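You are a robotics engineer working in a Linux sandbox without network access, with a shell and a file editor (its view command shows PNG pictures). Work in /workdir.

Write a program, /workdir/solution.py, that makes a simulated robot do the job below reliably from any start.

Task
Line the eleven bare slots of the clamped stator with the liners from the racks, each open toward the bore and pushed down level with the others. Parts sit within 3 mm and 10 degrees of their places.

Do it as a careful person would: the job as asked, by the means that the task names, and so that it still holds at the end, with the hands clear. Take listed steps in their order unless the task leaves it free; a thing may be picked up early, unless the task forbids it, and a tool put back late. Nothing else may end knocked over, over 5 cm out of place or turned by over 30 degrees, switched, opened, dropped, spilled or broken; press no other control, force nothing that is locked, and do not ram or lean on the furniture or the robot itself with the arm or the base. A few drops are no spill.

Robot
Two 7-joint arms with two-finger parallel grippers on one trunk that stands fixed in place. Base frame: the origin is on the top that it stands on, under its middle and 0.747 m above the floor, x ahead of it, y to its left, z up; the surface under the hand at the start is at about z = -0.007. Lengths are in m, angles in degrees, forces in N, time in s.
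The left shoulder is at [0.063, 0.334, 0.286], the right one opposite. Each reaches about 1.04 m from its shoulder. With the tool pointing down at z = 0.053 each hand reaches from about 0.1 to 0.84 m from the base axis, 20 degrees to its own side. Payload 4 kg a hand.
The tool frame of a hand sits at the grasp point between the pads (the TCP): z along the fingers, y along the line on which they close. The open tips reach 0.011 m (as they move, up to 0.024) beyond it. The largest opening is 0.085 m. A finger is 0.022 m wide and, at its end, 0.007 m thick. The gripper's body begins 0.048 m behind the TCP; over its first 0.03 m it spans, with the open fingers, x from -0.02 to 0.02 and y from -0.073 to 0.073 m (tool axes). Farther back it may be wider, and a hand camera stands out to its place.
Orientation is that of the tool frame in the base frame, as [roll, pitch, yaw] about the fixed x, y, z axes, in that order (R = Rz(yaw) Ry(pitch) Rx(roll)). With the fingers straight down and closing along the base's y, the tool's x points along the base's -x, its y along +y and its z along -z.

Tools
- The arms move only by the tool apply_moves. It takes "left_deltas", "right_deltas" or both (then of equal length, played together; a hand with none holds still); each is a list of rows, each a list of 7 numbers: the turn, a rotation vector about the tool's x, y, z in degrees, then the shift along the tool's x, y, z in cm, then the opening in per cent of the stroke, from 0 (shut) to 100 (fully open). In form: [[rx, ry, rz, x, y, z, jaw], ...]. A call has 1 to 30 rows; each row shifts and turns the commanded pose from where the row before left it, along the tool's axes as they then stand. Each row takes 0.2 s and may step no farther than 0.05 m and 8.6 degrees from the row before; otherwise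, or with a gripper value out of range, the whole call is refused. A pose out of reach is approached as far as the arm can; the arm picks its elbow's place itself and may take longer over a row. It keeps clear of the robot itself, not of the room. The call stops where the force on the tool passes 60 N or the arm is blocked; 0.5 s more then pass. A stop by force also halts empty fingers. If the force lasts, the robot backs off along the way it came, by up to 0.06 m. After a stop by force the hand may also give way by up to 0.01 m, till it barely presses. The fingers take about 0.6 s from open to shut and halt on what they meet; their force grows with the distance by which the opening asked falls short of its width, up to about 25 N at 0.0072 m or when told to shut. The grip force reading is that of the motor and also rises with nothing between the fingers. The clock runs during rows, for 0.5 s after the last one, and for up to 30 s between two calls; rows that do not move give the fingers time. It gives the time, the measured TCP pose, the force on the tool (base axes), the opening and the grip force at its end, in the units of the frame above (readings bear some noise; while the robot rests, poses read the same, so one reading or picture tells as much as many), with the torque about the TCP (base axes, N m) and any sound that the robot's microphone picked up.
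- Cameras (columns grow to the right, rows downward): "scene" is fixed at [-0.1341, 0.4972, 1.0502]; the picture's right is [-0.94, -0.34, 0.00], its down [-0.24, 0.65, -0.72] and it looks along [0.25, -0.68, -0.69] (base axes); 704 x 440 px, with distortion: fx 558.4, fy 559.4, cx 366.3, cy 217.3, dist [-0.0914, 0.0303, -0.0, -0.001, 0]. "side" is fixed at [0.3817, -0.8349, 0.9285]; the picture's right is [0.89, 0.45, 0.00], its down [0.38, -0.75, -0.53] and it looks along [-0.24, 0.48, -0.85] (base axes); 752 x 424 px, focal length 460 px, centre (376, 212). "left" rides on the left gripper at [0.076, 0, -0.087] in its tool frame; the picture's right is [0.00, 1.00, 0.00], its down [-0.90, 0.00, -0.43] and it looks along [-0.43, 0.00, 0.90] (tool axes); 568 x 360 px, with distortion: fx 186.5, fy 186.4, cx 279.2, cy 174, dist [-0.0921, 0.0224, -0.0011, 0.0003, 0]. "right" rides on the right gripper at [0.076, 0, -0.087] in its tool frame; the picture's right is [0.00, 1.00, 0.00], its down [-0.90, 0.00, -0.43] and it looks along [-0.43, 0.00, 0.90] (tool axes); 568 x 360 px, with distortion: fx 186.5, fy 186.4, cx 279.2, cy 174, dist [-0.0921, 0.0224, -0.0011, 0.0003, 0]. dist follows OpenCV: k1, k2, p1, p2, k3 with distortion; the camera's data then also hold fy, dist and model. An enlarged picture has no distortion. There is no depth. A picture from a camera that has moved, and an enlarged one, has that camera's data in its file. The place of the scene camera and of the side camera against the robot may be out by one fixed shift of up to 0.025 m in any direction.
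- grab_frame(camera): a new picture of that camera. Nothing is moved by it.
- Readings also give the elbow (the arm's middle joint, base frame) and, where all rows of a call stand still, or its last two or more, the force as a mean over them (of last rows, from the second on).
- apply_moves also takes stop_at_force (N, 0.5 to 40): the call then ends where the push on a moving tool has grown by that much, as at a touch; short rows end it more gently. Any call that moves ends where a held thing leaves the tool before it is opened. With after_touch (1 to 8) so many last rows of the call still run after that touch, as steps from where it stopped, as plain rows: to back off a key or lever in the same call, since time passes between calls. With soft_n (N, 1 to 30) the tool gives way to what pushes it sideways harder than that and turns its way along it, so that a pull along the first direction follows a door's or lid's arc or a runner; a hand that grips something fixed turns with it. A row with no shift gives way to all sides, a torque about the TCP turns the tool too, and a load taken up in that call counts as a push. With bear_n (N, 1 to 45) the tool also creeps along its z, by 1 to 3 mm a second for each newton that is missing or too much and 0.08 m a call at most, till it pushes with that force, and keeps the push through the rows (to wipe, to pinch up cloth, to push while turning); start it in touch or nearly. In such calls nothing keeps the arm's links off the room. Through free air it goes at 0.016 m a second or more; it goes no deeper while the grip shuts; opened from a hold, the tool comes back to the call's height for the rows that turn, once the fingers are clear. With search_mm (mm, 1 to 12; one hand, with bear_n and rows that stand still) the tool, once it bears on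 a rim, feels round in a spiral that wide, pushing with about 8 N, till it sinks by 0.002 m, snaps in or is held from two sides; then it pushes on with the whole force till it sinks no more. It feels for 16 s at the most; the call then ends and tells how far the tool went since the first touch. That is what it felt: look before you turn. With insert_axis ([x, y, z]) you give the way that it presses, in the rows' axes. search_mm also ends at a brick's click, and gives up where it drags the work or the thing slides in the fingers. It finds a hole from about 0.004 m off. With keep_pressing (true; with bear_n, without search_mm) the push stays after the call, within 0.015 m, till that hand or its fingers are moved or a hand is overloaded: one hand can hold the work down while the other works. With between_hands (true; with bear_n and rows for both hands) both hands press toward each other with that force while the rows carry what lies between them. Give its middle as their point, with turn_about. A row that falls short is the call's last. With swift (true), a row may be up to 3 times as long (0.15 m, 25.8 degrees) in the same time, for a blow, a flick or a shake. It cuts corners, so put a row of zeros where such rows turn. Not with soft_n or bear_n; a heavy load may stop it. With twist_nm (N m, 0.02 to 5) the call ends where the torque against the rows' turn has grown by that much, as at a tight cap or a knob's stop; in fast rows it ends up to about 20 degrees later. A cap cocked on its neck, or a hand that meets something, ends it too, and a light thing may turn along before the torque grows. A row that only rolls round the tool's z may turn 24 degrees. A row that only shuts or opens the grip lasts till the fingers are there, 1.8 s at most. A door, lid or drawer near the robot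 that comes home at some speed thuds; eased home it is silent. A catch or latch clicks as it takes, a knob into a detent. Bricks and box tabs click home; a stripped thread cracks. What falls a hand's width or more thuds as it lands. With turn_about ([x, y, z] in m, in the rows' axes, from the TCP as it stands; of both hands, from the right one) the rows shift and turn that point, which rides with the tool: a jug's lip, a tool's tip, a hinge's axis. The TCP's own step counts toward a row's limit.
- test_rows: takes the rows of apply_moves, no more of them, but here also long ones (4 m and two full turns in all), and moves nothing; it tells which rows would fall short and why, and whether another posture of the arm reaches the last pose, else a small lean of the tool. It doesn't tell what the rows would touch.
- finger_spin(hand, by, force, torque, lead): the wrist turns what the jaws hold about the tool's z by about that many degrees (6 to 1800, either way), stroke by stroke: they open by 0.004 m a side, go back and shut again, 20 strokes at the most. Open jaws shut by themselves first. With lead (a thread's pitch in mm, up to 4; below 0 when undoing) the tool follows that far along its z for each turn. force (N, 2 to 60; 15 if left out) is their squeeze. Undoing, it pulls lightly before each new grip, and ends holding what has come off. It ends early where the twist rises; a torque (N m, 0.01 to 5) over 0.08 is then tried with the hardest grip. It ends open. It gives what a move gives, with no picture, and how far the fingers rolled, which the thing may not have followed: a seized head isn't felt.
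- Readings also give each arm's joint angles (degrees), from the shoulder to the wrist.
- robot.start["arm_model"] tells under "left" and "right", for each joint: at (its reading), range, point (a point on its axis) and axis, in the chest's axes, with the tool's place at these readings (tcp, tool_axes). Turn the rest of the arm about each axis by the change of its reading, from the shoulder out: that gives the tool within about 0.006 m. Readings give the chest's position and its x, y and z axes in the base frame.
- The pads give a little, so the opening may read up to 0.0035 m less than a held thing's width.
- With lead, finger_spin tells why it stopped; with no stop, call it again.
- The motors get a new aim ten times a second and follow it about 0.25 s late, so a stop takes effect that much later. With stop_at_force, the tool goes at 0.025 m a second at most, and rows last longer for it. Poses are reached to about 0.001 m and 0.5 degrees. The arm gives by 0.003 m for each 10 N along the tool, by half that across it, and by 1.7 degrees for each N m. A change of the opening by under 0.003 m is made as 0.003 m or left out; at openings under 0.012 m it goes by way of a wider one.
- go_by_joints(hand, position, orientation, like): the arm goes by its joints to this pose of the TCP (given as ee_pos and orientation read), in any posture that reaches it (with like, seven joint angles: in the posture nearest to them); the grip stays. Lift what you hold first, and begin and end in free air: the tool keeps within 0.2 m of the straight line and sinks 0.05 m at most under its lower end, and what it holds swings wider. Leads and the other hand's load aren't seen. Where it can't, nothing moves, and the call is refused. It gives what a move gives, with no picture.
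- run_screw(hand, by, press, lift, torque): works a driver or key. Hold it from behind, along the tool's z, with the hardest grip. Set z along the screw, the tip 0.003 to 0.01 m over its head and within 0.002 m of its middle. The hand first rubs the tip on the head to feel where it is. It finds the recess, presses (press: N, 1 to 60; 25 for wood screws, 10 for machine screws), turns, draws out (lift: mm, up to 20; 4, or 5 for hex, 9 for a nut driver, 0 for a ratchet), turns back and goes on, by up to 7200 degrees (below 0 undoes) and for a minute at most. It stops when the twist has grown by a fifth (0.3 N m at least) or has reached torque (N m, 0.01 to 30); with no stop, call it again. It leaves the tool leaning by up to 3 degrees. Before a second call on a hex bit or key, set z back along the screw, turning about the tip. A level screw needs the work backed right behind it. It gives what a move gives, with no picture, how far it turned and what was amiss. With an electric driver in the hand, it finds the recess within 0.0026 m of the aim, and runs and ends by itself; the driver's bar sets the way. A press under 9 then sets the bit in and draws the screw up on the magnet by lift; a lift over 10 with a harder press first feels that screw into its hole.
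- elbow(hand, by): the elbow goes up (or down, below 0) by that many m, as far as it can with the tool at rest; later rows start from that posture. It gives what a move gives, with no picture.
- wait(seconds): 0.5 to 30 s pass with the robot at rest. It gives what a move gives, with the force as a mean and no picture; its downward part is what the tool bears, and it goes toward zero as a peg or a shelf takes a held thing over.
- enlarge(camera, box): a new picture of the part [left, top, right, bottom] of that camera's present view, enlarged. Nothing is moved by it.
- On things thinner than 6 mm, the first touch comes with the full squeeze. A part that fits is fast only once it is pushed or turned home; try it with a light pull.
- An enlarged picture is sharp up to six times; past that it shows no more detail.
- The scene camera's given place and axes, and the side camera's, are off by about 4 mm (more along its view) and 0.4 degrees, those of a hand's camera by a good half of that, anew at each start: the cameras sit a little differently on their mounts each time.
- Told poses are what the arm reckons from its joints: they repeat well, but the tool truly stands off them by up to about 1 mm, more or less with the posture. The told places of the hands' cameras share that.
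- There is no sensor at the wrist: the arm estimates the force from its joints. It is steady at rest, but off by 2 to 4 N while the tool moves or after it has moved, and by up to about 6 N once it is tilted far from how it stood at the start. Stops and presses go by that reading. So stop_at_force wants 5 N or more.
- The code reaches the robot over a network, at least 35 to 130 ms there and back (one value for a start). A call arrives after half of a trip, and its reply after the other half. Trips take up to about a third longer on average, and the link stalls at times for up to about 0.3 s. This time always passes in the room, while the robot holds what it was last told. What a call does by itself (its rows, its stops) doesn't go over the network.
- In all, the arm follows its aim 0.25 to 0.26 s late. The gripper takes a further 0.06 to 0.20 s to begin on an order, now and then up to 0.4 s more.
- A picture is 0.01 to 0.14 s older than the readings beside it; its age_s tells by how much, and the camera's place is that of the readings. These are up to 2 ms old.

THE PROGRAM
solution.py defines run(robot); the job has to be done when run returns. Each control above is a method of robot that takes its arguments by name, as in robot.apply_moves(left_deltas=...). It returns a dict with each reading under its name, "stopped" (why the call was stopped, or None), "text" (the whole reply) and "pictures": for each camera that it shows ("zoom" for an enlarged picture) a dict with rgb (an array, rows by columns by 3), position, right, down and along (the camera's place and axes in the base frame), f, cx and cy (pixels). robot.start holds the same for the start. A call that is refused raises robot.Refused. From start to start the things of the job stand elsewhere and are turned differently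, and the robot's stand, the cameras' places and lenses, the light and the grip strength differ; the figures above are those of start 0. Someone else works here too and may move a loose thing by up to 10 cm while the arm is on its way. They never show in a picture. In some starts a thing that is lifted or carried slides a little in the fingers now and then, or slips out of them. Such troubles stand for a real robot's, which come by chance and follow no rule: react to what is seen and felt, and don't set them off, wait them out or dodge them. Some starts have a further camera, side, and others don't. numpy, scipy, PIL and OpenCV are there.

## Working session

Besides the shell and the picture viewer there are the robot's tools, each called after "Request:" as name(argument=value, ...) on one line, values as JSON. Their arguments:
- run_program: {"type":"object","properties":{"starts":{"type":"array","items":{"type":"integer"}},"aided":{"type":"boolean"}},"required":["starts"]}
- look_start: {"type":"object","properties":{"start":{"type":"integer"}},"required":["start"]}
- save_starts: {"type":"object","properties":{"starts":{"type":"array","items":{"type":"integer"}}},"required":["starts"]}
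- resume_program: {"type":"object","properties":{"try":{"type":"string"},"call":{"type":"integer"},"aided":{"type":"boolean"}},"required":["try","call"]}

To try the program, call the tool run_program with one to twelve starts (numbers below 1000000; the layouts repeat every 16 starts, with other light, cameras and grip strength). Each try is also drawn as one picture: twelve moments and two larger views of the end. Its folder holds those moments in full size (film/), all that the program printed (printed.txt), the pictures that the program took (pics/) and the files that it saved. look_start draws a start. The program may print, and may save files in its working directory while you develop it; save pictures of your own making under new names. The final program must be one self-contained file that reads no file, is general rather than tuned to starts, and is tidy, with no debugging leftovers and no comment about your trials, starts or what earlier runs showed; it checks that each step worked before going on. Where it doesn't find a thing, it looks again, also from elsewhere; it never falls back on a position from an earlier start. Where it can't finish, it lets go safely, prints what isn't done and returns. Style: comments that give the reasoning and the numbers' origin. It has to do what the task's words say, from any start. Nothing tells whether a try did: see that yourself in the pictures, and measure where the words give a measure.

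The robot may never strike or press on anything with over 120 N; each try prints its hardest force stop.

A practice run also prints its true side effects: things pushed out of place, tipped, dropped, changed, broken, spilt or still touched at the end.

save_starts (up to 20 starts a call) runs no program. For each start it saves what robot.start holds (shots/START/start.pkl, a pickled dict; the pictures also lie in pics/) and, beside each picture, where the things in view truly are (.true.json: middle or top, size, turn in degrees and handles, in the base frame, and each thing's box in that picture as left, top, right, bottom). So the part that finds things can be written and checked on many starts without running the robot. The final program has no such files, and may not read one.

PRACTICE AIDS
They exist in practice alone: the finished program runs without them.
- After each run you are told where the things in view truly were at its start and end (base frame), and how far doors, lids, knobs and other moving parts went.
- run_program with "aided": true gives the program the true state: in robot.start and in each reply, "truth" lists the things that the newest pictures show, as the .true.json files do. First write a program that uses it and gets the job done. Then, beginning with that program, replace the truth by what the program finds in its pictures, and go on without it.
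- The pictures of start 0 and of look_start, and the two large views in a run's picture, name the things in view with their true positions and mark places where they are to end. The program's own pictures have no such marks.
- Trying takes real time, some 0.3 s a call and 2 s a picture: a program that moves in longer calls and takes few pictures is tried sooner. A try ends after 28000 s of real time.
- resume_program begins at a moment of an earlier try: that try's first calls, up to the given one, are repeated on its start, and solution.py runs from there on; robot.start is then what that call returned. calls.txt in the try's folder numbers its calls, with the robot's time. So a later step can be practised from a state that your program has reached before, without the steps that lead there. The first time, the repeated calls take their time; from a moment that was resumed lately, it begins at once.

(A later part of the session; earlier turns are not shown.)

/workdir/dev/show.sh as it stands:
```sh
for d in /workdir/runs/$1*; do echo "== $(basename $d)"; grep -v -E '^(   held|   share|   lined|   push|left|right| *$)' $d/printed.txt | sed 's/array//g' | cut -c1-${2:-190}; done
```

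Request:
run_program(starts=[8,17], aided=true)

```text
start 8: the program ran to its end; ended at 1332 s after 751 calls; force stops 0; side effects: ls liner6 broken; ls liner8 broken; fm capacitor was pushed out of place; picture: runs/015_start8/film.png
truly, at the start (base frame, m): short slot liner middle [0.073, -0.058, 0.046], turned -31.0 degrees; short slot liner middle [0.1, -0.075, 0.046], turned -31.0 degrees; short slot liner middle [0.127, -0.091, 0.046], turned -31.0 degrees; short slot liner middle [0.155, -0.107, 0.046], turned -31.0 degrees; short slot liner middle [0.182, -0.124, 0.046], turned -31.0 degrees; short slot liner middle [0.21, -0.14, 0.046], turned -31.0 degrees; short slot liner middle [0.492, -0.441, 0.046], turned -82.0 degrees; short slot liner middle [0.496, -0.472, 0.046], turned -82.0 degrees; short slot liner middle [0.5, -0.504, 0.046], turned -82.0 degrees; short slot liner middle [0.505, -0.536, 0.046], turned -82.0 degrees; short slot liner middle [0.509, -0.567, 0.046], turned -82.0 degrees; lining leaflet middle [0.588, -0.165, 0.132], turned -51.0 degrees; short liner rack middle [0.5, -0.504, 0.015], turned -82.0 degrees
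truly, at the end (base frame, m): short slot liner middle [0.073, -0.058, 0.046], turned -31.0 degrees; short slot liner middle [0.1, -0.075, 0.046], turned -31.0 degrees; short slot liner middle [0.127, -0.091, 0.046], turned -31.0 degrees; short slot liner middle [0.155, -0.107, 0.046], turned -31.0 degrees; short slot liner middle [0.182, -0.124, 0.046], turned -31.0 degrees; short slot liner middle [0.359, -0.182, 0.012], turned -162.0 degrees; short slot liner middle [0.618, -0.477, 0.004], turned -8.0 degrees; short slot liner middle [0.326, -0.093, 0.038], turned -2.0 degrees; short slot liner middle [0.337, -0.602, 0.038], turned 129.0 degrees; short slot liner middle [0.366, -0.264, 0.05], turned -50.0 degrees; short slot liner middle [0.509, -0.567, 0.046], turned -82.0 degrees

start 17: the program ran to its end; ended at 1469 s after 802 calls; force stops 0; side effects: none; picture: runs/015_start17/film.png
truly, at the start (base frame, m): short slot liner middle [0.195, 0.431, 0.039], turned -77.0 degrees; short slot liner middle [0.203, 0.4, 0.039], turned -77.0 degrees; short slot liner middle [0.21, 0.368, 0.039], turned -77.0 degrees; short slot liner middle [0.218, 0.337, 0.039], turned -77.0 degrees; short slot liner middle [0.225, 0.306, 0.039], turned -77.0 degrees; short slot liner middle [0.232, 0.275, 0.039], turned -77.0 degrees; short slot liner middle [0.257, -0.12, 0.039], turned -104.0 degrees; short slot liner middle [0.249, -0.151, 0.039], turned -104.0 degrees; short slot liner middle [0.241, -0.182, 0.039], turned -104.0 degrees; short slot liner middle [0.233, -0.213, 0.039], turned -104.0 degrees; short slot liner middle [0.225, -0.244, 0.039], turned -104.0 degrees; lining leaflet middle [0.485, 0.135, 0.126], turned -82.0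 degrees; short liner rack middle [0.241, -0.182, 0.008], turned -104.0 degrees; long liner rack middle [0.214, 0.353, 0.008], turned -77.0 degrees; yellow capacitor middle [0.345, 0.713, 0.031], turned -96.0 degrees; long brass nut middle [0.395, 0.707, 0.011], turned -96.0 degrees
truly, at the end (base frame, m): short slot liner middle [0.249, 0.16, 0.043], turned -36.0 degrees; short slot liner middle [0.268, 0.136, 0.043], turned -68.0 degrees; short slot liner middle [0.251, 0.068, 0.043], turned 39.0 degrees; short slot liner middle [0.236, 0.166, 0.043], turned -22.0 degrees; short slot liner middle [0.272, 0.122, 0.043], turned -81.0 degrees; short slot liner middle [0.273, 0.107, 0.043], turned -97.0 degrees; short slot liner middle [0.269, 0.092, 0.043], turned -111.0 degrees; short slot liner middle [0.262, 0.08, 0.043], turned -127.0 degrees; short slot liner middle [0.26, 0.15, 0.043], turned 129.0 degrees; short slot liner middle [0.238, 0.061, 0.043], turned -154.0 degrees; short slot liner middle [0.224, 0.056, 0.043], turned -171.0 degrees
```

```bash
cd /workdir && dev/show.sh 015; grep -h lined runs/015*/printed.txt
```

```text
== 015_start17
   !! 58 102.9 move<travel<line_slots<work None [0.9, 1.3, 0.4] 0.016 [ 0.2 -0.6  0.2] thud
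Setback: practice drop.
  stray 81 3 0.79 [327.62 271.37   1.33] tilt 88.9 (([0.38, 0.63, 0.67]), 90)
  stray 87 3 0.76 [329.36 272.48   0.25] tilt 87.2 (([-1.36, -0.48,  1.75]), 90)
  took 95 right 0.0093 30.0 [0.89 0.   0.46]
   !! 100 196.0 move<lift<put_down<g stopped in row 17 (right hand): the force on the tool changed by [0.6, -1.5, 1.2] 0.0093 [-0.2  0.5  8. ] 
  put 102 27.0 [-0.18  0.    0.01]
  stray 105 1 0.9 [ 34.85 133.23  -3.1 ] tilt 83.2 (([1.15, 0.77, 5.1 ]), 90)
  stray 116 3 0.77 [ 35.27 133.03  -1.16] tilt 89.2 (([0.73, 0.97, 3.16]), 90)
  stray 119 1 0.99 [ 34.81 133.63  -3.22] tilt 83.3 (([1.19, 0.37, 5.22]), 90)
  stray 127 3 0.28 [122.97   7.67  29.12] tilt 38.8 (([-86.97, 126.33, -27.12]), 90)
  stray 133 3 0.26 [166.49  40.57  57.45] tilt 45.1 (([106.51,  66.43, -14.45]), 0)
  stray 139 3 0.27 [236.66 325.97  79.74] tilt 17.7 (([-18.66,  11.03, -40.74]), 0)
  stray 145 3 0.46 [ 219.42 -253.3    52.44] tilt 30.5 (([  5.58,   9.3 , -13.44]), 0)
  stray 149 2 0.44 [ 245.51 -242.72   83.88] tilt 14.7 (([-20.51,  -1.28, -44.88]), 0)
  stray 156 3 0.16 [177.24 451.31  58.4 ] tilt 37.8 (([ 17.76, -20.31, -19.4 ]), 0)
  stray 162 3 0.26 [202.85 437.92  48.63] tilt 48.0 (([-7.85, -6.92, -9.63]), 0)
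  stray 168 3 0.22 [ 228.45 -227.54   50.12] tilt 66.0 (([  4.55,  14.54, -11.12]), 0)
Setback: a missing liner is not to be seen.
   !! slid 202 [ 1.3 -0.2  0.4 -0.3] err [ 0.4 -0.6  0.1 -5.6] 0
   !! 249 447.1 move<travel<line_slots<work None [0.4, 0.2, -0.9] 0.016 [ 0.3 -0.3 -0.4] thud
Setback: practice drop.
  stray 275 3 0.75 [308.35 -43.77   0.8 ] tilt 87.9 (([ 1.65, -0.23,  1.2 ]), 90)
  stray 281 3 0.79 [308.64 -43.53   2.31] tilt 89.0 (([ 1.36, -0.47, -0.31]), 90)
  took 288 right 0.0093 45.0 [ 0.72 -0.    0.7 ]
   !! 294 536.0 move<lift<put_down<g stopped in row 21 (right hand): the force on the tool changed by [0.9, -1.0, 1.7] 0.0093 [1.1 1.4 5.8] 
  put 296 46.0 [0.14 0.4  0.04]
  stray 303 3 0.44 [398.94 496.71  32.35] tilt 1.0 (([ 0.06, -0.71, -1.35]), 0)
  stray 309 3 0.64 [399.51 496.39  29.58] tilt 0.9 (([-0.51, -0.39,  1.42]), 0)
  stray 317 3 0.15 [512.19 348.09   6.64] tilt 89.6 (([-113.19,  147.91,   24.36]), 0)
  stray 323 3 0.26 [388.16 504.32  57.9 ] tilt 59.0 (([ 10.84,  -8.32, -26.9 ]), 0)
  stray 329 3 0.3 [212.5  421.92  72.4 ] tilt 17.7 (([-17.5 ,   9.08, -33.4 ]), 0)
  stray 335 3 0.17 [ 49.64 412.69  39.16] tilt 45.9 (([145.36,  18.31,  -0.16]), 0)
  stray 341 3 0.29 [211.45 174.47  88.81] tilt 42.0 (([ 56.55, -38.47, -45.81]), 0)
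  stray 347 3 0.71 [ 34.94 134.39   0.98] tilt 88.3 (([ 1.06, -0.39,  1.02]), 90)
  stray 351 2 0.91 [ 34.95 133.82  -0.02] tilt 87.0 (([1.05, 0.18, 2.02]), 90)
   !! 356 649.4 move<lift<take_up<g stopped in row 11 (right hand): the force on the tool changed by [0.3, -1.4, 1.2] 0.0192 [ 0.4 -0.2  2.3] 
  took 359 right 0.0093 45.0 [-0.67 -0.    0.74]
   !! 366 684.4 move<lift<put_down<g stopped in row 18 (right hand): the force on the tool changed by [0.7, -0.6, 0.2] 0.0093 [0.7 0.5 7.9] 
  put 368 42.0 [ 0.14 -0.4   0.04]
  stray 374 3 0.41 [ 315.27 -295.85   31.73] tilt 1.7 (([ 1.73, -1.15, -0.73]), 180)
  stray 380 3 0.43 [ 316.68 -296.33   24.17] tilt 1.8 (([ 0.32, -0.67,  6.83]), 180)
  stray 386 3 0.41 [ 316.01 -296.14   30.21] tilt 0.3 (([ 0.99, -0.86,  0.79]), 180)
  stray 392 3 0.43 [ 317.06 -296.4    30.73] tilt 2.3 (([-0.06, -0.6 ,  0.27]), 180)
  stray 400 3 0.41 [ 219.7  -251.15   49.32] tilt 24.1 (([  5.3 ,   7.15, -10.32]), 0)
  stray 405 2 0.45 [ 239.66 -244.33   69.32] tilt 11.5 (([-14.66,   0.33, -30.32]), 0)
  stray 410 2 0.29 [ 27.18 -60.93  78.94] tilt 37.2 (([ 205.82, -152.07,  -39.94]), 0)
  stray 416 3 0.25 [266.85 149.16  79.26] tilt 45.8 (([  1.15, -13.16, -36.26]), 0)
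  stray 422 3 0.25 [25.12 47.46 89.29] tilt 50.9 (([236.88,  32.54, -46.29]), 0)
  stray 428 3 0.31 [306.46 215.82  37.16] tilt 25.5 (([-38.46, -79.82,   5.84]), 0)
  stray 434 3 0.26 [407.69 494.03  25.29] tilt 67.3 (([-8.69,  1.97,  5.71]), 0)
  stray 440 3 0.17 [ 59.96 428.64  56.9 ] tilt 46.3 (([135.04,   2.36, -17.9 ]), 0)
Setback: a missing liner is not to be seen.
   !! slid 501 [ 0.6  0.3 -1.   5.6] err [ 0.3  0.9 -0.7 11.9] 1
   !! slid 503 [ 0.3  1.1 -0.8  4.9] err [-0.1  0.6 -0.6 -0.6] 1
   !! 525 954.8 move<travel<line_slots<work None [-0.1, 1.2, 0.7] 0.016 [-0.1  0.   0. ] thud
Setback: practice drop.
  stray 548 3 0.46 [444.82 421.16  -0.54] tilt 89.2 (([-1.82, -0.16,  2.54]), 90)
  stray 552 2 0.75 [444.58 421.47   0.07] tilt 86.5 (([-1.58, -0.47,  1.93]), 90)
  took 559 left 0.0093 45.0 [-0.75 -0.    0.66]
   !! 562 1031.8 move<lift<put_down<g stopped in row 15 (left hand): the force on the tool changed by  [3.4, 3.4, 4.1] 0.0093 [ 0.1 -0.4  8.3] 
  put 564 48.0 [-0.02  0.4   0.04]
  stray 570 3 0.79 [188.39 510.8    0.37] tilt 88.2 (([0.61, 0.2 , 1.63]), 90)
  stray 576 3 0.87 [188.05 510.91   1.07] tilt 88.1 (([0.95, 0.09, 0.93]), 90)
Setback: the fingers missed a fallen liner.
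  stray 651 3 0.6 [113.91 541.81   0.58] tilt 89.9 (([ 0.09, -0.81,  1.42]), 90)
  stray 655 2 0.9 [113.37 541.96   1.26] tilt 85.4 (([ 0.63, -0.96,  0.74]), 90)
  took 662 left 0.0093 45.0 [-0.76 -0.    0.65]
   !! 667 1234.1 move<lift<put_down<g stopped in row 17 (left hand): the force on the tool changed by  [-1.7, 0.4, -1.0] 0.0093 [0.2 1.3 8.4] 
  put 669 49.0 [0.14 0.32 0.04]
  stray 675 3 0.5 [388.64 414.06  33.  ] tilt 1.0 (([ 0.36, -0.06, -2.  ]), 180)
  stray 679 2 0.76 [389.49 413.34  31.4 ] tilt 1.8 (([-0.49,  0.66, -0.4 ]), 180)
  stray 687 3 0.27 [412.95 340.63  53.63] tilt 12.8 (([-23.95,  73.37, -22.63]), 180)
  stray 693 3 0.24 [376.67 413.73  52.66] tilt 2.9 (([ 12.33,   0.27, -21.66]), 180)
  stray 699 3 0.28 [383.35 428.95  76.39] tilt 13.6 (([  5.65, -14.95, -45.39]), 180)
  stray 705 3 0.25 [125.93 433.34 112.57] tilt 27.3 (([263.07, -19.34, -81.57]), 180)
  stray 712 3 0.29 [262.05  81.8   78.9 ] tilt 38.8 (([ -0.05,  -1.8 , -35.9 ]), 0)
  stray 720 3 0.28 [18.36 59.85 85.68] tilt 29.9 (([205.64,  -3.85, -42.68]), 0)
  stray 726 3 0.37 [268.15   1.41  34.78] tilt 22.3 (([-30.15,  59.59,   8.22]), 0)
  stray 732 3 0.29 [267.88   8.14  34.22] tilt 23.9 (([-29.88,  52.86,   8.78]), 0)
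  stray 738 3 0.23 [192.26  21.26  86.92] tilt 10.6 (([ 31.74,  34.74, -43.92]), 0)
  stray 742 2 0.51 [ 317.85 -296.72   34.87] tilt 2.9 (([-0.85, -0.28, -3.87]), 180)
  stray 748 3 0.57 [ 317.3  -296.16   31.08] tilt 0.1 (([-0.3 , -0.84, -0.08]), 180)
   !! slid 761 [ -0.8  -0.1   0.4 179.8] err [ -0.8  -0.1   0.8 179.1] 179
   !! slid 763 [ -0.6  -0.3   0.1 179.9] err [ -0.4  -0.2   0.2 179.6] 180
   !! slid 783 [  0.4  -0.3   0.6 179.6] err [  0.1  -0.3   0.7 179.5] 180
   !! slid 785 [ -0.3   0.2   0.2 180. ] err [ -0.5   0.2   0.4 179.6] 180
All slots are lined.
== 015_start8
Setback: practice drop.
  stray 83 3 0.63 [ 350.32 -162.71    6.72] tilt 87.5 (([-0.32,  0.71, -2.72]), 90)
  stray 89 3 0.95 [ 350.15 -161.61    5.62] tilt 87.9 (([-0.15, -0.39, -1.62]), 90)
   !! 95 170.2 move<lift<take_up<g stopped in row 11 (right hand): the force on the tool changed by [0.2, -0.1, 4.4] 0.0281 [0.  0.3 2.8] 
   !! 97 172.1 grip<take_up<g<retrieve None [0.0, 1.4, 4.3] 0.0124 [-0.4  0.3 -0. ] crack
  took 98 right 0.0124 45.0 [-0.73  0.    0.68]
   !! 102 189.2 move<lift<put_down<g stopped in row 19 (right hand): the force on the tool changed by [1.1, 0.6, 1.7] 0.0124 [-0.2  0.6  6.8] 
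  put 104 47.0 [ 0.14 -0.28  0.04]
  stray 110 3 0.48 [ 608.22 -421.55   34.71] tilt 1.7 (([-0.22, -1.45,  3.29]), 180)
  stray 116 3 0.49 [ 608.11 -421.66   39.42] tilt 5.4 (([-0.11, -1.34, -1.42]), 180)
   !! slid 127 [  1.5  -0.6   0.  179. ] err [   1.7   -0.4    0.4 -178.7] 180
   !! slid 129 [  1.2  -0.2  -0.5 178.9] err [  -0.3    0.    -0.8 -179.5] 180
   !! 130 255.5 move<settle<insert<line_slots None [0.7, 1.7, 11.1] 0.0092 [1.1 0.7 3.7] 
   !! 133 258.3 move<lift<insert<line_slots stopped in row 4 (right hand): the force on the tool changed by  [0.5, 1.2, 5.9] 0.0092 [-0.4 -0.   8.8] 
   !! slid 136 [  1.7   0.4  -0.6 178.8] err [   1.6    0.7    0.1 -174.6] 178
   !! 137 261.6 move<settle<insert<line_slots None [0.2, -0.3, 9.8] 0.0092 [-0.2 -0.7  3.9] 
   !! 140 264.4 move<lift<insert<line_slots stopped in row 3 (right hand): the force on the tool changed by  [-0.7, 0.2, 5.4] 0.0092 [ 0.5 -0.2  9.1] 
   !! slid 143 [  1.1   0.2  -0.4 177.6] err [   1.7    0.7    0.3 -176.3] 178
   !! 144 267.4 move<settle<insert<line_slots None [-1.1, 0.0, 12.9] 0.0092 [0.1 0.3 3.7] 
   !! 147 270.3 move<lift<insert<line_slots stopped in row 4 (right hand): the force on the tool changed by  [0.5, 0.2, 5.2] 0.0092 [0.5 0.9 9.3] 
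   !! slid 150 [  1.   -1.1  -0.6 178.2] err [  -0.2   -0.3   -0.9 -173.7] 179
   !! 151 273.7 move<settle<insert<line_slots None [1.3, 1.9, 11.8] 0.0092 [-0.5 -0.4  2.9] 
   !! 152 274.9 move<lift<insert<line_slots stopped in row 3 (right hand): the force on the tool changed by  [0.2, 0.1, 4.8] 0.0092 [-0.5 -0.3  9.2] 
   !! slid 155 [  1.4  -0.2  -1.  177.7] err [   2.4   -0.1   -0.6 -179.1] 176
   !! 156 279.1 move<settle<insert<line_slots None [-0.3, 1.2, 11.4] 0.0092 [-0.3 -1.3  3. ] 
   !! 159 282.0 move<lift<insert<line_slots stopped in row 4 (right hand): the force on the tool changed by  [0.2, 0.8, 4.2] 0.0092 [0.3 0.8 9. ] 
   !! slid 162 [  0.1  -0.7  -1.7 177.2] err [   2.2   -0.4   -1.3 -174.7] 176
   !! 164 286.7 move<lift<insert<line_slots stopped in row 4 (right hand): the force on the tool changed by  [0.6, 1.2, 4.9] 0.0092 [ 0.4 -0.1 11.6] 
   !! slid 167 [  0.5  -0.5  -1.9 176.5] err [   2.9   -0.2   -1.6 -175.5] 179
   !! 170 293.0 move<lift<insert<line_slots stopped in row 5 (right hand): the force on the tool changed by  [0.2, 0.9, 2.5] 0.0092 [-0.2  0.8 11.6] 
Setback: a liner does not go into its slot.
   !! 176 305.8 move<lift<put_down<g stopped in row 19 (right hand): the force on the tool changed by [0.9, 0.2, 2.7] 0.0092 [0.6 0.2 6.3] 
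  put 178 6.0 [ 0.14 -0.16  0.04]
  stray 201 3 0.4 [ 533.24 -333.72   34.11] tilt 3.0 (([-0.24,  0.72,  3.89]), 180)
  stray 207 3 0.45 [ 532.33 -332.6    35.13] tilt 3.2 (([ 0.67, -0.4 ,  2.87]), 180)
  stray 213 3 0.45 [ 530.98 -331.03   30.78] tilt 3.6 (([ 2.02, -1.97,  7.22]), 180)
  stray 219 3 0.5 [ 534.25 -333.56   34.  ] tilt 3.9 (([-1.25,  0.56,  4.  ]), 180)
   !! 233 393.9 move<settle<insert<line_slots None [-0.2, 0.5, 14.4] 0.0092 [0.9 0.4 3.9] 
   !! 236 396.7 move<lift<insert<line_slots stopped in row 4 (right hand): the force on the tool changed by  [0.7, 1.0, 4.5] 0.0092 [0.8 0.1 9.2] 
   !! 240 399.9 move<settle<insert<line_slots None [-0.1, -0.1, 8.9] 0.0092 [-0.8 -0.5  3.6] 
   !! 242 401.9 move<lift<insert<line_slots stopped in row 3 (right hand): the force on the tool changed by  [-0.7, -0.6, 5.7] 0.0092 [-0.1  0.5  9.4] 
   !! 246 405.1 move<settle<insert<line_slots None [0.0, 0.6, 12.2] 0.0092 [ 0.4 -0.2  3.4] 
   !! 248 407.2 move<lift<insert<line_slots stopped in row 4 (right hand): the force on the tool changed by  [0.2, 0.4, 4.8] 0.0092 [-0.8  0.7  9.2] 
   !! 252 410.4 move<settle<insert<line_slots None [-2.0, 3.0, 13.7] 0.0092 [ 0.2 -1.1  3.2] 
   !! 254 412.4 move<lift<insert<line_slots stopped in row 4 (right hand): the force on the tool changed by  [-1.2, 0.3, 5.7] 0.0092 [-0.1  0.2  9.5] 
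   !! 258 415.6 move<settle<insert<line_slots None [-0.4, 0.7, 9.6] 0.0092 [ 0.2 -0.3  3.2] 
   !! 260 417.6 move<lift<insert<line_slots stopped in row 4 (right hand): the force on the tool changed by  [0.7, 0.9, 3.9] 0.0092 [-0.2  0.4  9.2] 
   !! 264 420.9 move<settle<insert<line_slots None [-0.2, 1.2, 11.7] 0.0092 [ 0.6 -0.2  3.5] 
   !! 266 423.0 move<lift<insert<line_slots stopped in row 4 (right hand): the force on the tool changed by  [1.0, 0.9, 6.6] 0.0092 [-0.2 -0.   9.3] 
   !! 273 429.0 move<lift<insert<line_slots stopped in row 3 (right hand): the force on the tool changed by  [0.0, -0.5, 4.2] 0.0092 [ 0.3  0.5 12.2] 
Setback: a liner does not go into its slot.
   !! 280 443.7 move<lift<put_down<g stopped in row 17 (right hand): the force on the tool changed by [-0.1, 1.2, 2.1] 0.0092 [ 0.2 -0.6  6.9] 
  put 282 1.0 [0.14 0.16 0.04]
  stray 304 3 0.59 [326.47 -93.32  37.11] tilt 0.3 (([-0.47,  0.32,  0.89]), 0)
  stray 310 3 0.57 [325.91 -92.85  36.79] tilt 1.1 (([ 0.09, -0.15,  1.21]), 0)
  stray 318 3 0.27 [326.39 -83.63  49.68] tilt 27.3 (([ -0.39,  -9.37, -11.68]), 0)
  stray 325 3 0.32 [ 192.31 -115.72   69.81] tilt 51.2 (([-10.31,  -8.28, -23.81]), 0)
  stray 329 2 0.35 [ 290.65 -390.9    43.15] tilt 36.8 (([ 74.35, 125.9 ,   6.85]), 0)
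  stray 335 3 0.25 [ 307.29 -365.69   86.19] tilt 24.8 (([ 57.71, 100.69, -36.19]), 0)
  stray 339 2 0.34 [ 97.91 -81.83  80.22] tilt 46.0 (([  2.09,   6.83, -34.22]), 0)
  stray 345 3 0.28 [ 86.96 -66.03  58.77] tilt 58.0 (([ 13.04,  -8.97, -12.77]), 0)
  stray 350 2 0.52 [-23.8  214.39  51.14] tilt 37.2 (([  96.8 , -272.39,   -5.14]), 0)
  stray 355 2 0.59 [-13.62 207.36  43.72] tilt 21.2 (([  86.62, -265.36,    2.28]), 0)
  took 365 right 0.0048 0.0 [-0.26  0.25  0.93]
   !! 370 626.4 move<lift<put_down<g stopped in row 17 (right hand): the force on the tool changed by [0.0, 0.1, 0.2] 0.0048 [0.3 0.4 7.4] 
  put 372 15.0 [0.14 0.24 0.04]
  stray 379 3 0.43 [280.84 -18.04  52.76] tilt 18.9 (([ 45.16, -74.96, -14.76]), 0)
  stray 385 3 0.46 [273.48 -16.16  34.54] tilt 18.5 (([ 52.52, -76.84,   3.46]), 0)
   !! 389 663.2 move<lift<take_up<g stopped in row 6 (right hand): the force on the tool changed by  [0.5, 0.2, 3.0] 0.0168 [ 0.5  0.5 10.2] 
  took 392 right 0.0048 0.0 [-0.19 -0.25  0.95]
   !! 395 677.2 move<lift<put_down<g stopped in row 17 (right hand): the force on the tool changed by [0.7, 1.2, 1.0] 0.0048 [0.6 0.2 6.7] 
  put 397 11.0 [0.14 0.24 0.04]
  stray 403 3 0.42 [285.71 -24.29  52.54] tilt 17.1 (([ 40.29, -68.71, -14.54]), 0)
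  stray 409 3 0.47 [278.67 -22.78  34.01] tilt 18.6 (([ 47.33, -70.22,   3.99]), 0)
   !! 413 709.4 move<lift<take_up<g stopped in row 6 (right hand): the force on the tool changed by  [0.6, 0.0, 3.0] 0.0168 [ 0.7  0.3 10.9] 
  took 416 right 0.0048 0.0 [-0.2  -0.24  0.95]
   !! 419 723.2 move<lift<put_down<g stopped in row 17 (right hand): the force on the tool changed by [-0.5, 1.0, 2.2] 0.0048 [0.8 1.1 5.6] 
  put 421 12.0 [0.14 0.24 0.03]
  stray 427 3 0.42 [283.48 -23.76  31.81] tilt 12.1 (([ 42.52, -69.24,   6.19]), 0)
  stray 433 3 0.45 [278.43 -22.13  32.99] tilt 19.1 (([ 47.57, -70.87,   5.01]), 0)
   !! 437 755.4 move<lift<take_up<g stopped in row 6 (right hand): the force on the tool changed by  [-1.1, 0.5, 2.3] 0.0168 [ 0.5 -0.  11.8] 
  took 440 right 0.0048 0.0 [-0.24 -0.22  0.95]
   !! 443 769.5 move<lift<put_down<g stopped in row 18 (right hand): the force on the tool changed by [0.2, 1.4, 1.7] 0.0048 [-0.2 -0.1  4.7] 
  put 445 14.0 [0.14 0.24 0.03]
Setback: a fallen liner does not stay upright.
   !! 459 793.5 move<settle<insert<line_slots None [0.3, 0.6, 10.1] 0.0092 [0.5 0.4 3.7] 
   !! 463 797.0 move<lift<insert<line_slots stopped in row 4 (right hand): the force on the tool changed by  [0.5, 0.3, 1.8] 0.0092 [ 0.2 -0.2  9.1] 
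   !! 467 800.2 move<settle<insert<line_slots None [-2.2, 0.7, 11.6] 0.0092 [0.4 0.1 4. ] 
   !! 470 803.1 move<lift<insert<line_slots stopped in row 4 (right hand): the force on the tool changed by  [-0.5, 0.5, 4.6] 0.0092 [0.4 0.4 9.4] 
   !! 474 806.2 move<settle<insert<line_slots None [-1.6, 0.7, 15.1] 0.0092 [-0.7 -0.6  3.6] 
   !! 476 808.1 move<lift<insert<line_slots stopped in row 3 (right hand): the force on the tool changed by  [-1.2, 0.1, 2.9] 0.0092 [-0.3  0.5  9.2] 
   !! 480 811.2 move<settle<insert<line_slots None [-1.1, -1.3, 15.6] 0.0092 [0.1 0.5 3.5] 
   !! 484 814.9 move<lift<insert<line_slots stopped in row 4 (right hand): the force on the tool changed by  [1.2, 1.8, 4.8] 0.0092 [-0.2 -0.2  9.4] 
   !! 488 818.0 move<settle<insert<line_slots None [-0.2, 0.0, 12.6] 0.0092 [ 0.  -0.5  3.1] 
   !! 492 821.6 move<lift<insert<line_slots stopped in row 4 (right hand): the force on the tool changed by  [0.4, 0.8, 3.9] 0.0092 [-0.2 -0.8  9.5] 
   !! 497 825.5 move<settle<insert<line_slots None [0.0, 3.6, 11.3] 0.0092 [1.2 2.1 2.2] 
   !! 499 827.3 move<lift<insert<line_slots stopped in row 3 (right hand): the force on the tool changed by  [-1.0, 1.5, 4.4] 0.0092 [-0.6 -0.7  9.6] 
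   !! slid 502 [ 0.1 -0.3 -1.6 -2.9] err [ 1.1  0.  -1.1  1.5] 2
   !! 503 830.4 move<settle<insert<line_slots None [0.0, 1.4, 7.6] 0.0092 [-0.5 -0.9  3.2] 
   !! 505 832.4 move<lift<insert<line_slots stopped in row 4 (right hand): the force on the tool changed by  [-0.6, 0.8, 3.9] 0.0092 [0.6 0.3 9. ] 
Setback: a liner does not go into its slot.
  put 513 1.0 [ 0.14 -0.16  0.03]
  stray 535 3 0.51 [ 532.86 -332.64   19.55] tilt 67.9 (([0.14, 1.64, 0.45]), 109)
  stray 541 3 0.56 [ 533.38 -332.54   19.53] tilt 69.4 (([-0.38,  1.54,  0.47]), 109)
  took 547 right 0.0092 45.0 [-0.42  0.    0.91]
   !! 550 924.9 move<lift<put_down<g stopped in row 4 (right hand): the force on the tool changed by  [0.9, 1.2, 2.9] 0.0092 [ 0.9  0.2 22.2] 
  put 552 25.0 [ 0.14 -0.16  0.05]
  stray 558 3 0.49 [ 499.35 -362.56    8.8 ] tilt 83.7 (([-0.35,  0.56, -1.8 ]), 90)
  stray 564 3 0.6 [ 499.62 -362.29    7.07] tilt 89.0 (([-0.62,  0.29, -0.07]), 90)
  took 571 right 0.0092 45.0 [-0.72 -0.01  0.7 ]
   !! 575 982.7 move<lift<put_down<g stopped in row 18 (right hand): the force on the tool changed by [0.2, -0.2, 3.6] 0.0092 [0.5 0.2 8.1] 
  put 577 46.0 [-0.18 -0.24  0.04]
  stray 583 3 0.39 [ 338.17 -601.86   42.52] tilt 4.4 (([-1.17, -0.14, -4.52]), 180)
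  stray 589 3 0.43 [ 337.93 -599.88   42.83] tilt 5.8 (([-0.93, -2.12, -4.83]), 180)
  stray 595 3 0.45 [ 335.61 -602.69   38.58] tilt 5.0 (([ 1.39,  0.69, -0.58]), 180)
  stray 601 3 0.44 [ 337.93 -602.52   40.14] tilt 3.9 (([-0.93,  0.52, -2.14]), 180)
  stray 605 2 0.44 [ 498.22 -576.43  106.8 ] tilt 8.5 (([ 10.78,   9.43, -60.8 ]), 0)
  stray 611 3 0.33 [ 514.2  -556.02   64.47] tilt 33.9 (([ -5.2 , -10.98, -18.47]), 0)
  stray 615 2 0.34 [ 200.9 -289.2   45.1] tilt 22.0 (([  9.1, 149.2,   0.9]), 0)
  stray 620 2 0.38 [ 209.75 -284.29   39.84] tilt 24.8 (([  0.25, 144.29,   6.16]), 0)
  stray 626 3 0.31 [ 556.45 -314.99   18.19] tilt 70.0 (([ 0.55, -0.01, -0.19]), 112)
  stray 630 2 0.43 [ 519.06 -580.04   99.85] tilt 13.4 (([-10.06,  13.04, -53.85]), 0)
  stray 636 3 0.32 [ 502.49 -572.24   87.83] tilt 37.7 (([  6.51,   5.24, -41.83]), 0)
  stray 642 3 0.24 [ 283.66 -320.17   97.38] tilt 63.2 (([ 82.34,  56.17, -47.38]), 0)
  stray 647 2 0.31 [ -4.13 -58.9   71.02] tilt 58.8 (([ 77.13,   0.9 , -25.02]), 0)
  stray 654 3 0.65 [326.02 -93.08  38.76] tilt 1.4 (([-0.02,  0.08, -0.76]), 0)
  stray 660 3 0.56 [326.   -92.38  36.74] tilt 1.8 (([-0.  , -0.62,  1.26]), 0)
  stray 670 3 0.31 [ 335.52 -599.53   45.63] tilt 9.6 (([ 1.48, -2.47, -7.63]), 180)
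  stray 676 3 0.31 [ 327.67 -444.68   37.57] tilt 38.2 (([   9.33, -157.32,    0.43]), 180)
  stray 682 3 0.27 [ 508.29 -586.86   72.68] tilt 20.1 (([  0.71,  19.86, -26.68]), 0)
  stray 688 3 0.25 [ 283.67 -263.46   84.12] tilt 89.6 (([ 82.33,  -0.54, -34.12]), 0)
  stray 694 3 0.36 [ 556.57 -315.88   21.19] tilt 64.9 (([ 0.43,  0.88, -3.19]), 112)
  stray 700 3 0.51 [ 557.27 -314.96   18.44] tilt 66.2 (([-0.27, -0.04, -0.44]), 112)
   !! 707 1232.1 grip<take_up<g<retrieve None [0.1, 2.1, 0.3] 0.0124 [ 0.2 -0.3 -0.5] crack
  took 708 right 0.0124 45.0 [0.93 0.   0.36]
   !! 712 1247.0 move<lift<put_down<g stopped in row 15 (right hand): the force on the tool changed by [-0.2, 1.8, 2.3] 0.0124 [-0.4  0.3  8.7] 
  put 714 21.0 [-0.14 -0.28  0.01]
  stray 720 3 0.61 [ 393.22 -605.94    5.63] tilt 85.3 (([-0.22, -0.06, -1.63]), 90)
  stray 726 3 0.75 [ 393.67 -605.39    3.48] tilt 85.4 (([-0.67, -0.61,  0.52]), 90)
   !! 731 1285.2 move<lift<take_up<g stopped in row 9 (right hand): the force on the tool changed by  [0.1, 0.0, 3.1] 0.0253 [0.4 0.2 6.2] 
  took 734 right 0.0124 45.0 [-0.65 -0.    0.76]
   !! 735 1298.4 take_posture<travel<travel<go_to_any stopped (right hand): the held thing left the tool; the commande [0.7, 1.6, 1.2] 0.0 [-12.5  -7.5  -2.3] thud
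Setback: a liner slipped out of the fingers.
   !! 746 1321.0 move<travel<line_slots<work None [1.2, 0.7, -0.4] 0.0161 [ 0.5  0.  -0.4] thud
Setback: practice drop.
Not done: 10 of the slots still bare.
   lined [ 2  2  4  5  4  8 47 40 36 26 27 26 36 34 45 54 77 80 92  2  2  2  1  2]
   lined [ 3  3  4  3  1  5 52 43 45 37 36 46 57 60 56 82 80 91 96  4  4  2  4  2]
   lined [83  3  3  2  4  2 57 43 40 41 40 42 59 77 67 69 81 87 94  1  5  2  3  3]
   lined [80  4 77  6  2  3 58 44 46 37 25 28 35 37 45 64 83 86 84  4  6  3 73 78]
   lined [69  2 82  8  6 16 42 37 34 33 33 35 52 76 66 91 94 95 96 11  7  5 75 82]
   lined [84  6 93  3  3  4 65 58 54 54 54 53 55 73 82 76 67 59 55  7  3 11 75 78]
   lined [91 69 74  1  3  4 56 40 42 42 54 44 60 70 71 75 74 88 95 96 96  2 91 96]
   lined [92 68 73  2 68 76 54 42 44 55 55 54 63 66 61 75 84 90 95 88 97  5 90 92]
   lined [91 71 80  2 69 77 54 42 41 44 38 45 61 78 69 78 76 88 93 94 96  4 94 95]
   lined [83 68 69 80 60 63 45 39 47 36 36 40 48 49 51 72 83 79 94 93 94 91 82 91]
All slots are lined.
   lined [ 1  1  4  6  3  5  5  3  2 44  9 17 32 37 36 38 39 41 42 48 73 69  1  1]
   lined [ 1  2  4  6  4  7  4  2  3 54 33 47 41 32 35 36 36 38 47 52 71 77  4  2]
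   lined [ 4  4  5  4  4  4  7  4  8 66 62 40 38 30 30 60 39 45 59 76 77 84 14  7]
   lined [ 5  5  5  5  2  2  2  4  5 64 49 52 55 48 50 63 80 76 63 76 63 58  6  4]
   lined [ 3  4  5 90  2  5  3  3  4 80 54 47 46 39 37 38 40 43 59 71 88 83  3  2]
   lined [ 3  4  5 88  2  4  6  4  3 79 48 33 40 36 37 38 40 44 60 72 88 87  2  2]
   lined [ 5  1  4 55  6  4 12  6 14 57 42 47 44 63 35 35 36 39 53 65 73 75 12  8]
   lined [ 2  4  6 94  3  4  2  3  4 83 46 42 40 37 37 38 40 44 62 74 92 82  3  3]
   lined [ 2  3  1 69  2  3  4  3  5 41 36 37 36 28 15 33 36 37 52 72 88 86  4  4]
   lined [ 4  4  3 55  6  6  3  2 15 86 79 80 49 51 41 50 61 60 78 92 90 92 13  4]
```

```bash
cd /workdir && wc -l src/*.py && cat src/a_head.py src/b_view.py
```

```text
  132 src/a_head.py
   68 src/b2_stator.py
   40 src/b3_bench.py
   94 src/b4_liner.py
   73 src/b5_stray.py
  152 src/b_view.py
  177 src/c_plan.py
  121 src/d_arm.py
  199 src/e_job.py
  263 src/f_line.py
 1319 total
"""Lines the bare slots of a clamped stator with the liners from the racks.

Lengths are in m and angles in degrees. A pose is a 4 x 4 matrix in the base
frame. A liner's own frame sits in the middle of its upper end, with x toward
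its closed back and z down its length: the axes of a tool that holds it from
above with the hand camera behind its back.
"""
import contextlib
import heapq
import itertools

import cv2
import numpy as np
from scipy import ndimage, signal
from scipy.optimize import least_squares, linear_sum_assignment
from scipy.spatial.transform import Rotation

MM = 0.001
X, Y, Z = np.eye(3)

# The parts' sizes, measured in enlarged pictures.
SLOTS, SLOT_STEP, BARE_SLOTS = 24, 15.0, 11
RING_RADIUS, SLOT_BACK, BORE_RADIUS = 77.4 * MM, 66.85 * MM, 46.6 * MM
TOOTH_WIDTH = 6.5 * MM
SEAT_RADIUS = 57.4 * MM       # a liner's middle, with equal play before and behind it
STACK_HEIGHT = 80 * MM        # the stator's top face over the bench
SEAT_PROUD = 8 * MM           # a seated liner's top over that face
RACKED_HEIGHT = 84 * MM       # a racked liner's top over the bench
LINER_LENGTH, LINER_DEPTH, LINER_WIDTH = 76 * MM, 18 * MM, 9.2 * MM
RACK_LENGTHS, RACK_WIDTH, RACK_HEIGHT = (0.16, 0.192), 0.06, 0.03
LEAFLET_WIDTH, LEAFLET_SLOPE, LEAFLET_LEAN = 0.42, 0.306, 30.0

# The gripper, from the robot's description.
STROKE, TIP_REACH, PAD_HALF = 85 * MM, 23.5 * MM, 11 * MM


class Setback(Exception):
    """A step did not work out; the job may go on after a new look."""

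    def __init__(self, what, place=None):
        super().__init__(what)
        self.place = place   # where a liner may have gone astray


class Blocked(Setback):
    """An arm did not get to where it was sent."""


# ---------------------------------------------------------------- geometry

def unit(v):
    return v / np.maximum(np.linalg.norm(v, axis=-1, keepdims=True), 1e-12)


def heading(angle):
    a = np.radians(angle)
    return np.stack([np.cos(a), np.sin(a), np.zeros_like(a)], -1)


def bearing(v):
    return np.degrees(np.arctan2(v[1], v[0]))


def shift(v):
    pose = np.eye(4)
    pose[:3, 3] = v
    return pose


def turn(rotation_vector):
    pose = np.eye(4)
    pose[:3, :3] = Rotation.from_rotvec(rotation_vector, degrees=True).as_matrix()
    return pose


def turn_between(a, b):
    """The rotation vector from pose a to pose b, in a's axes."""
    return Rotation.from_matrix(a[:3, :3].T @ b[:3, :3]).as_rotvec(degrees=True)


def downward(position, yaw):
    """The pose with z straight down and x along the bearing yaw."""
    return shift(position) @ turn(yaw * Z) @ turn(180 * X)


def raised(pose, height):
    return shift(height * Z) @ pose


def apply(pose, points):
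    return np.asarray(points) @ pose[:3, :3].T + pose[:3, 3]


def flat_distance(a, b):
    return np.linalg.norm((a - b)[..., :2], axis=-1)


def disc(centre, radius):
    return centre + radius * heading(np.arange(0, 360, 10))


def box_distance(pose, half):
    inverse = np.linalg.inv(pose)

    def distance(points):
        d = np.abs(apply(inverse, points)) - half
        return np.linalg.norm(np.maximum(d, 0), axis=-1) + np.minimum(d.max(-1), 0)
    return distance


def ring_distance(pose, inner, outer, height):
    """An upright tube that reaches that far above and below the pose."""
    section = box_distance(shift((inner + outer) / 2 * X), ((outer - inner) / 2, 1, height))
    return lambda points: section(flat_distance(points, pose[:3, 3])[..., None] * X + (points - pose[:3, 3]) * Z)


def rod_distance(a, b, radius):
    a, span = np.asarray(a), np.subtract(b, a)

    def distance(points):
        t = np.clip(((points - a) * span).sum(-1) / (span * span).sum(-1), 0, 1)
        return np.linalg.norm(points - a - t[..., None] * span, axis=-1) - radius
    return distance


def leaflet_distance(pose):
    """The leaflet is a wedge: a box whose front is cut off by the leaning face."""
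    box = box_distance(pose @ shift(0.1 * X), (0.1, LEAFLET_WIDTH / 2, 0.27))
    face = (pose @ turn(LEAFLET_LEAN * Y))[:3, 0]
    return lambda points: np.maximum(box(points), (pose[:3, 3] - points) @ face)


# ---------------------------------------------------------------- pictures

class View:
    """A picture, with the pose of the camera that took it (as told, unless known better)."""

    def __init__(self, picture, pose=None):
        self.rgb = cv2.GaussianBlur(np.asarray(picture["rgb"], np.float32), (0, 0), 0.7)
        if pose is None:
            pose = shift(picture["position"])
            pose[:3, :3] = np.transpose([picture[axis] for axis in ("right", "down", "along")])
        self.pose = pose
        self.focal = np.array([picture["f"], picture.get("fy", picture["f"])])
        self.centre = np.array([picture["cx"], picture["cy"]])
        self.dist = picture.get("dist", np.zeros(5))

    def project(self, points, pose=None):
        local = apply(np.linalg.inv(self.pose if pose is None else pose), points)
        xy = local[..., :2] / np.maximum(local[..., 2:], MM)
        # The lenses' tangential terms are under a pixel, and fine work uses enlargements.
        r2 = (xy * xy).sum(-1, keepdims=True)
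        return self.centre + self.focal * xy * (1 + self.dist[0] * r2 + self.dist[1] * r2 * r2)

    def pixels(self, uv, image=None):
        """The image's values at these pixel coordinates; NaN outside it."""
        image = self.rgb if image is None else image
        flat = np.clip(uv.reshape(-1, 2) - 0.5, -9, 9999).astype(np.float32)
        # remap takes no map that is longer than 32767, so fold the list.
        folded = np.resize(flat, (len(flat) // 512 + 1, 512, 2))
        values = cv2.remap(image, folded, None, cv2.INTER_LINEAR, borderValue=(np.nan,) * 4)
        return values.reshape(-1, *image.shape[2:])[:len(flat)].reshape(uv.shape[:-1] + image.shape[2:])

    def sample(self, points, image=None):
        return self.pixels(self.project(points), image)

    def blank(self, corners):
        cv2.fillConvexPoly(self.rgb, np.rint(self.project(corners)).astype(np.int32), (0, 0, 0))

    def scale(self, point):
        """Pixels to the metre at that point."""
        return self.focal[0] / np.linalg.norm(point - self.pose[:3, 3])


def level_grid(centre, half, step):
    axes = [np.arange(-round(h / step), round(h / step) + 1) * step for h in np.broadcast_to(half, 2)]
    x, y = np.meshgrid(*axes, indexing="ij")
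    return centre + np.stack([x, y, 0 * x], -1)


# An outline has one row for each of its points: the place, the tangent and how it looks.
STEP, BORDER, RIDGE = range(3)   # brighter to its left; any change of colour; a thin bright line


def polyline(corners, look, spacing=1.0 * MM):
    rows = []
    for a, b in zip(corners[:-1], corners[1:]):
        count = max(1, round(np.linalg.norm(b - a) / spacing))
        rows += [[*(a + (b - a) * (i + 0.5) / count), *unit(b - a), look] for i in range(count)]
    return np.array(rows)


def arc(radius, first, last, look):
    angles = np.linspace(first, last, round(abs(last - first) / 1.5) + 1)
    return polyline(radius * heading(angles), look, np.inf)


def trace(view, outline, poses):
    """Where the outline lies in the picture for a pose (or for several), and its normals."""
    def project(points):
        return view.project(points @ np.swapaxes(poses[..., :3, :3], -1, -2) + poses[..., None, :3, 3])

    uv = project(outline[:, :3])
    tangent = unit(project(outline[:, :3] + 0.1 * MM * outline[:, 3:6]) - uv)
    return uv, tangent[..., ::-1] * (1, -1)


def contrast(view, uv, normal, look, reach=1.5):
    """How strongly the picture shows such a line there, and how bright it is, in grey levels."""
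    left, middle, right = (view.pixels(uv + s * reach * normal) for s in (1, 0, -1))
    step = (left - right).mean(-1)
    border = np.sqrt(((left - right) ** 2).mean(-1))
    # By its weakest colour a white line stands out from green and from wood alike.
    ridge = middle.min(-1) - np.maximum(left.min(-1), right.min(-1))
    strength = np.where(look == STEP, step, np.where(look == BORDER, border, 2 * ridge))
    return np.nan_to_num(strength), np.nan_to_num(middle.mean(-1))


def clarity(view, uv, normal, look, reach=1.5, full=0.15):
    """From 0 for no such line to 1 for one whose contrast is well over full times its brightness."""
    strength, brightness = contrast(view, uv, normal, look, reach)
    return np.tanh(strength.clip(0) / (brightness + 30) / full)   # 30 mutes the grain in the dark


def match(view, outline, poses, **options):
    """For each pose, the share of the outline that the picture shows."""
    return np.concatenate([clarity(view, *trace(view, outline, some), outline[:, 6], **options).mean(1)
                           for some in np.array_split(poses, len(poses) // 2000 + 1)])


def motions(rows):
    """The poses for rows of a shift and a rotation vector."""
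    poses = np.tile(np.eye(4), (len(rows), 1, 1))
    poses[:, :3, 3] = rows[:, :3]
    poses[:, :3, :3] = Rotation.from_rotvec(rows[:, 3:], degrees=True).as_matrix()
    return poses


def variations(pose, **ranges):
    """The pose, varied over all combinations of the ranges x, y, z, rx, ry, rz."""
    axes = [ranges.get(name, [0.0]) for name in ("x", "y", "z", "rx", "ry", "rz")]
    return pose @ motions(np.stack(np.meshgrid(*axes, indexing="ij"), -1).reshape(-1, 6))


def best_match(view, outline, poses, **options):
    return poses[match(view, outline, poses, **options).argmax()]


def span(half, step):
    return np.arange(-round(half / step), round(half / step) + 1) * step


def fit(view, outline, pose, spread, searches, expected=None):
    """Snaps the outline to the picture; gives its pose and the share of it that fits.

    spread is how far the pose may be from the expected one (mm and degrees along its own
    axes); searches are the distances (mm) to look to either side, round by round.
    """
    expected = pose if expected is None else expected

    def placed(x):
        return expected @ shift(x[:3] * MM) @ turn(x[3:])

    x = np.r_[apply(np.linalg.inv(expected), pose[:3, 3]) / MM, turn_between(expected, pose)]
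    for search in searches:
        uv, normal = trace(view, outline, placed(x))
        offsets = span(max(1.5, search * MM * view.scale(pose[:3, 3])), 0.125)
        strength, _ = contrast(view, uv[:, None] + offsets[:, None] * normal[:, None],
                               normal[:, None], outline[:, 6:])
        peak = strength.argmax(1)
        found = (strength.max(1) > 4) & (peak > 0) & (peak < len(offsets) - 1)
        seen, normal = (uv + offsets[peak, None] * normal)[found], normal[found]

        def misses(x):
            return ((view.project(apply(placed(x), outline[found, :3])) - seen) * normal).sum(1)

        # Reweighting drops the points that found some other line.
        weight = np.ones(len(seen))
        for tolerance in (offsets[-1] / 2, offsets[-1] / 4, 0.5):
            weight = 1 / np.hypot(1, misses(x) / max(tolerance, 0.5))
            x = least_squares(lambda x: np.r_[weight * misses(x), x / spread], x, method="lm").x
    return placed(x), np.sum(np.abs(misses(x)) < 0.8) / len(outline)
```

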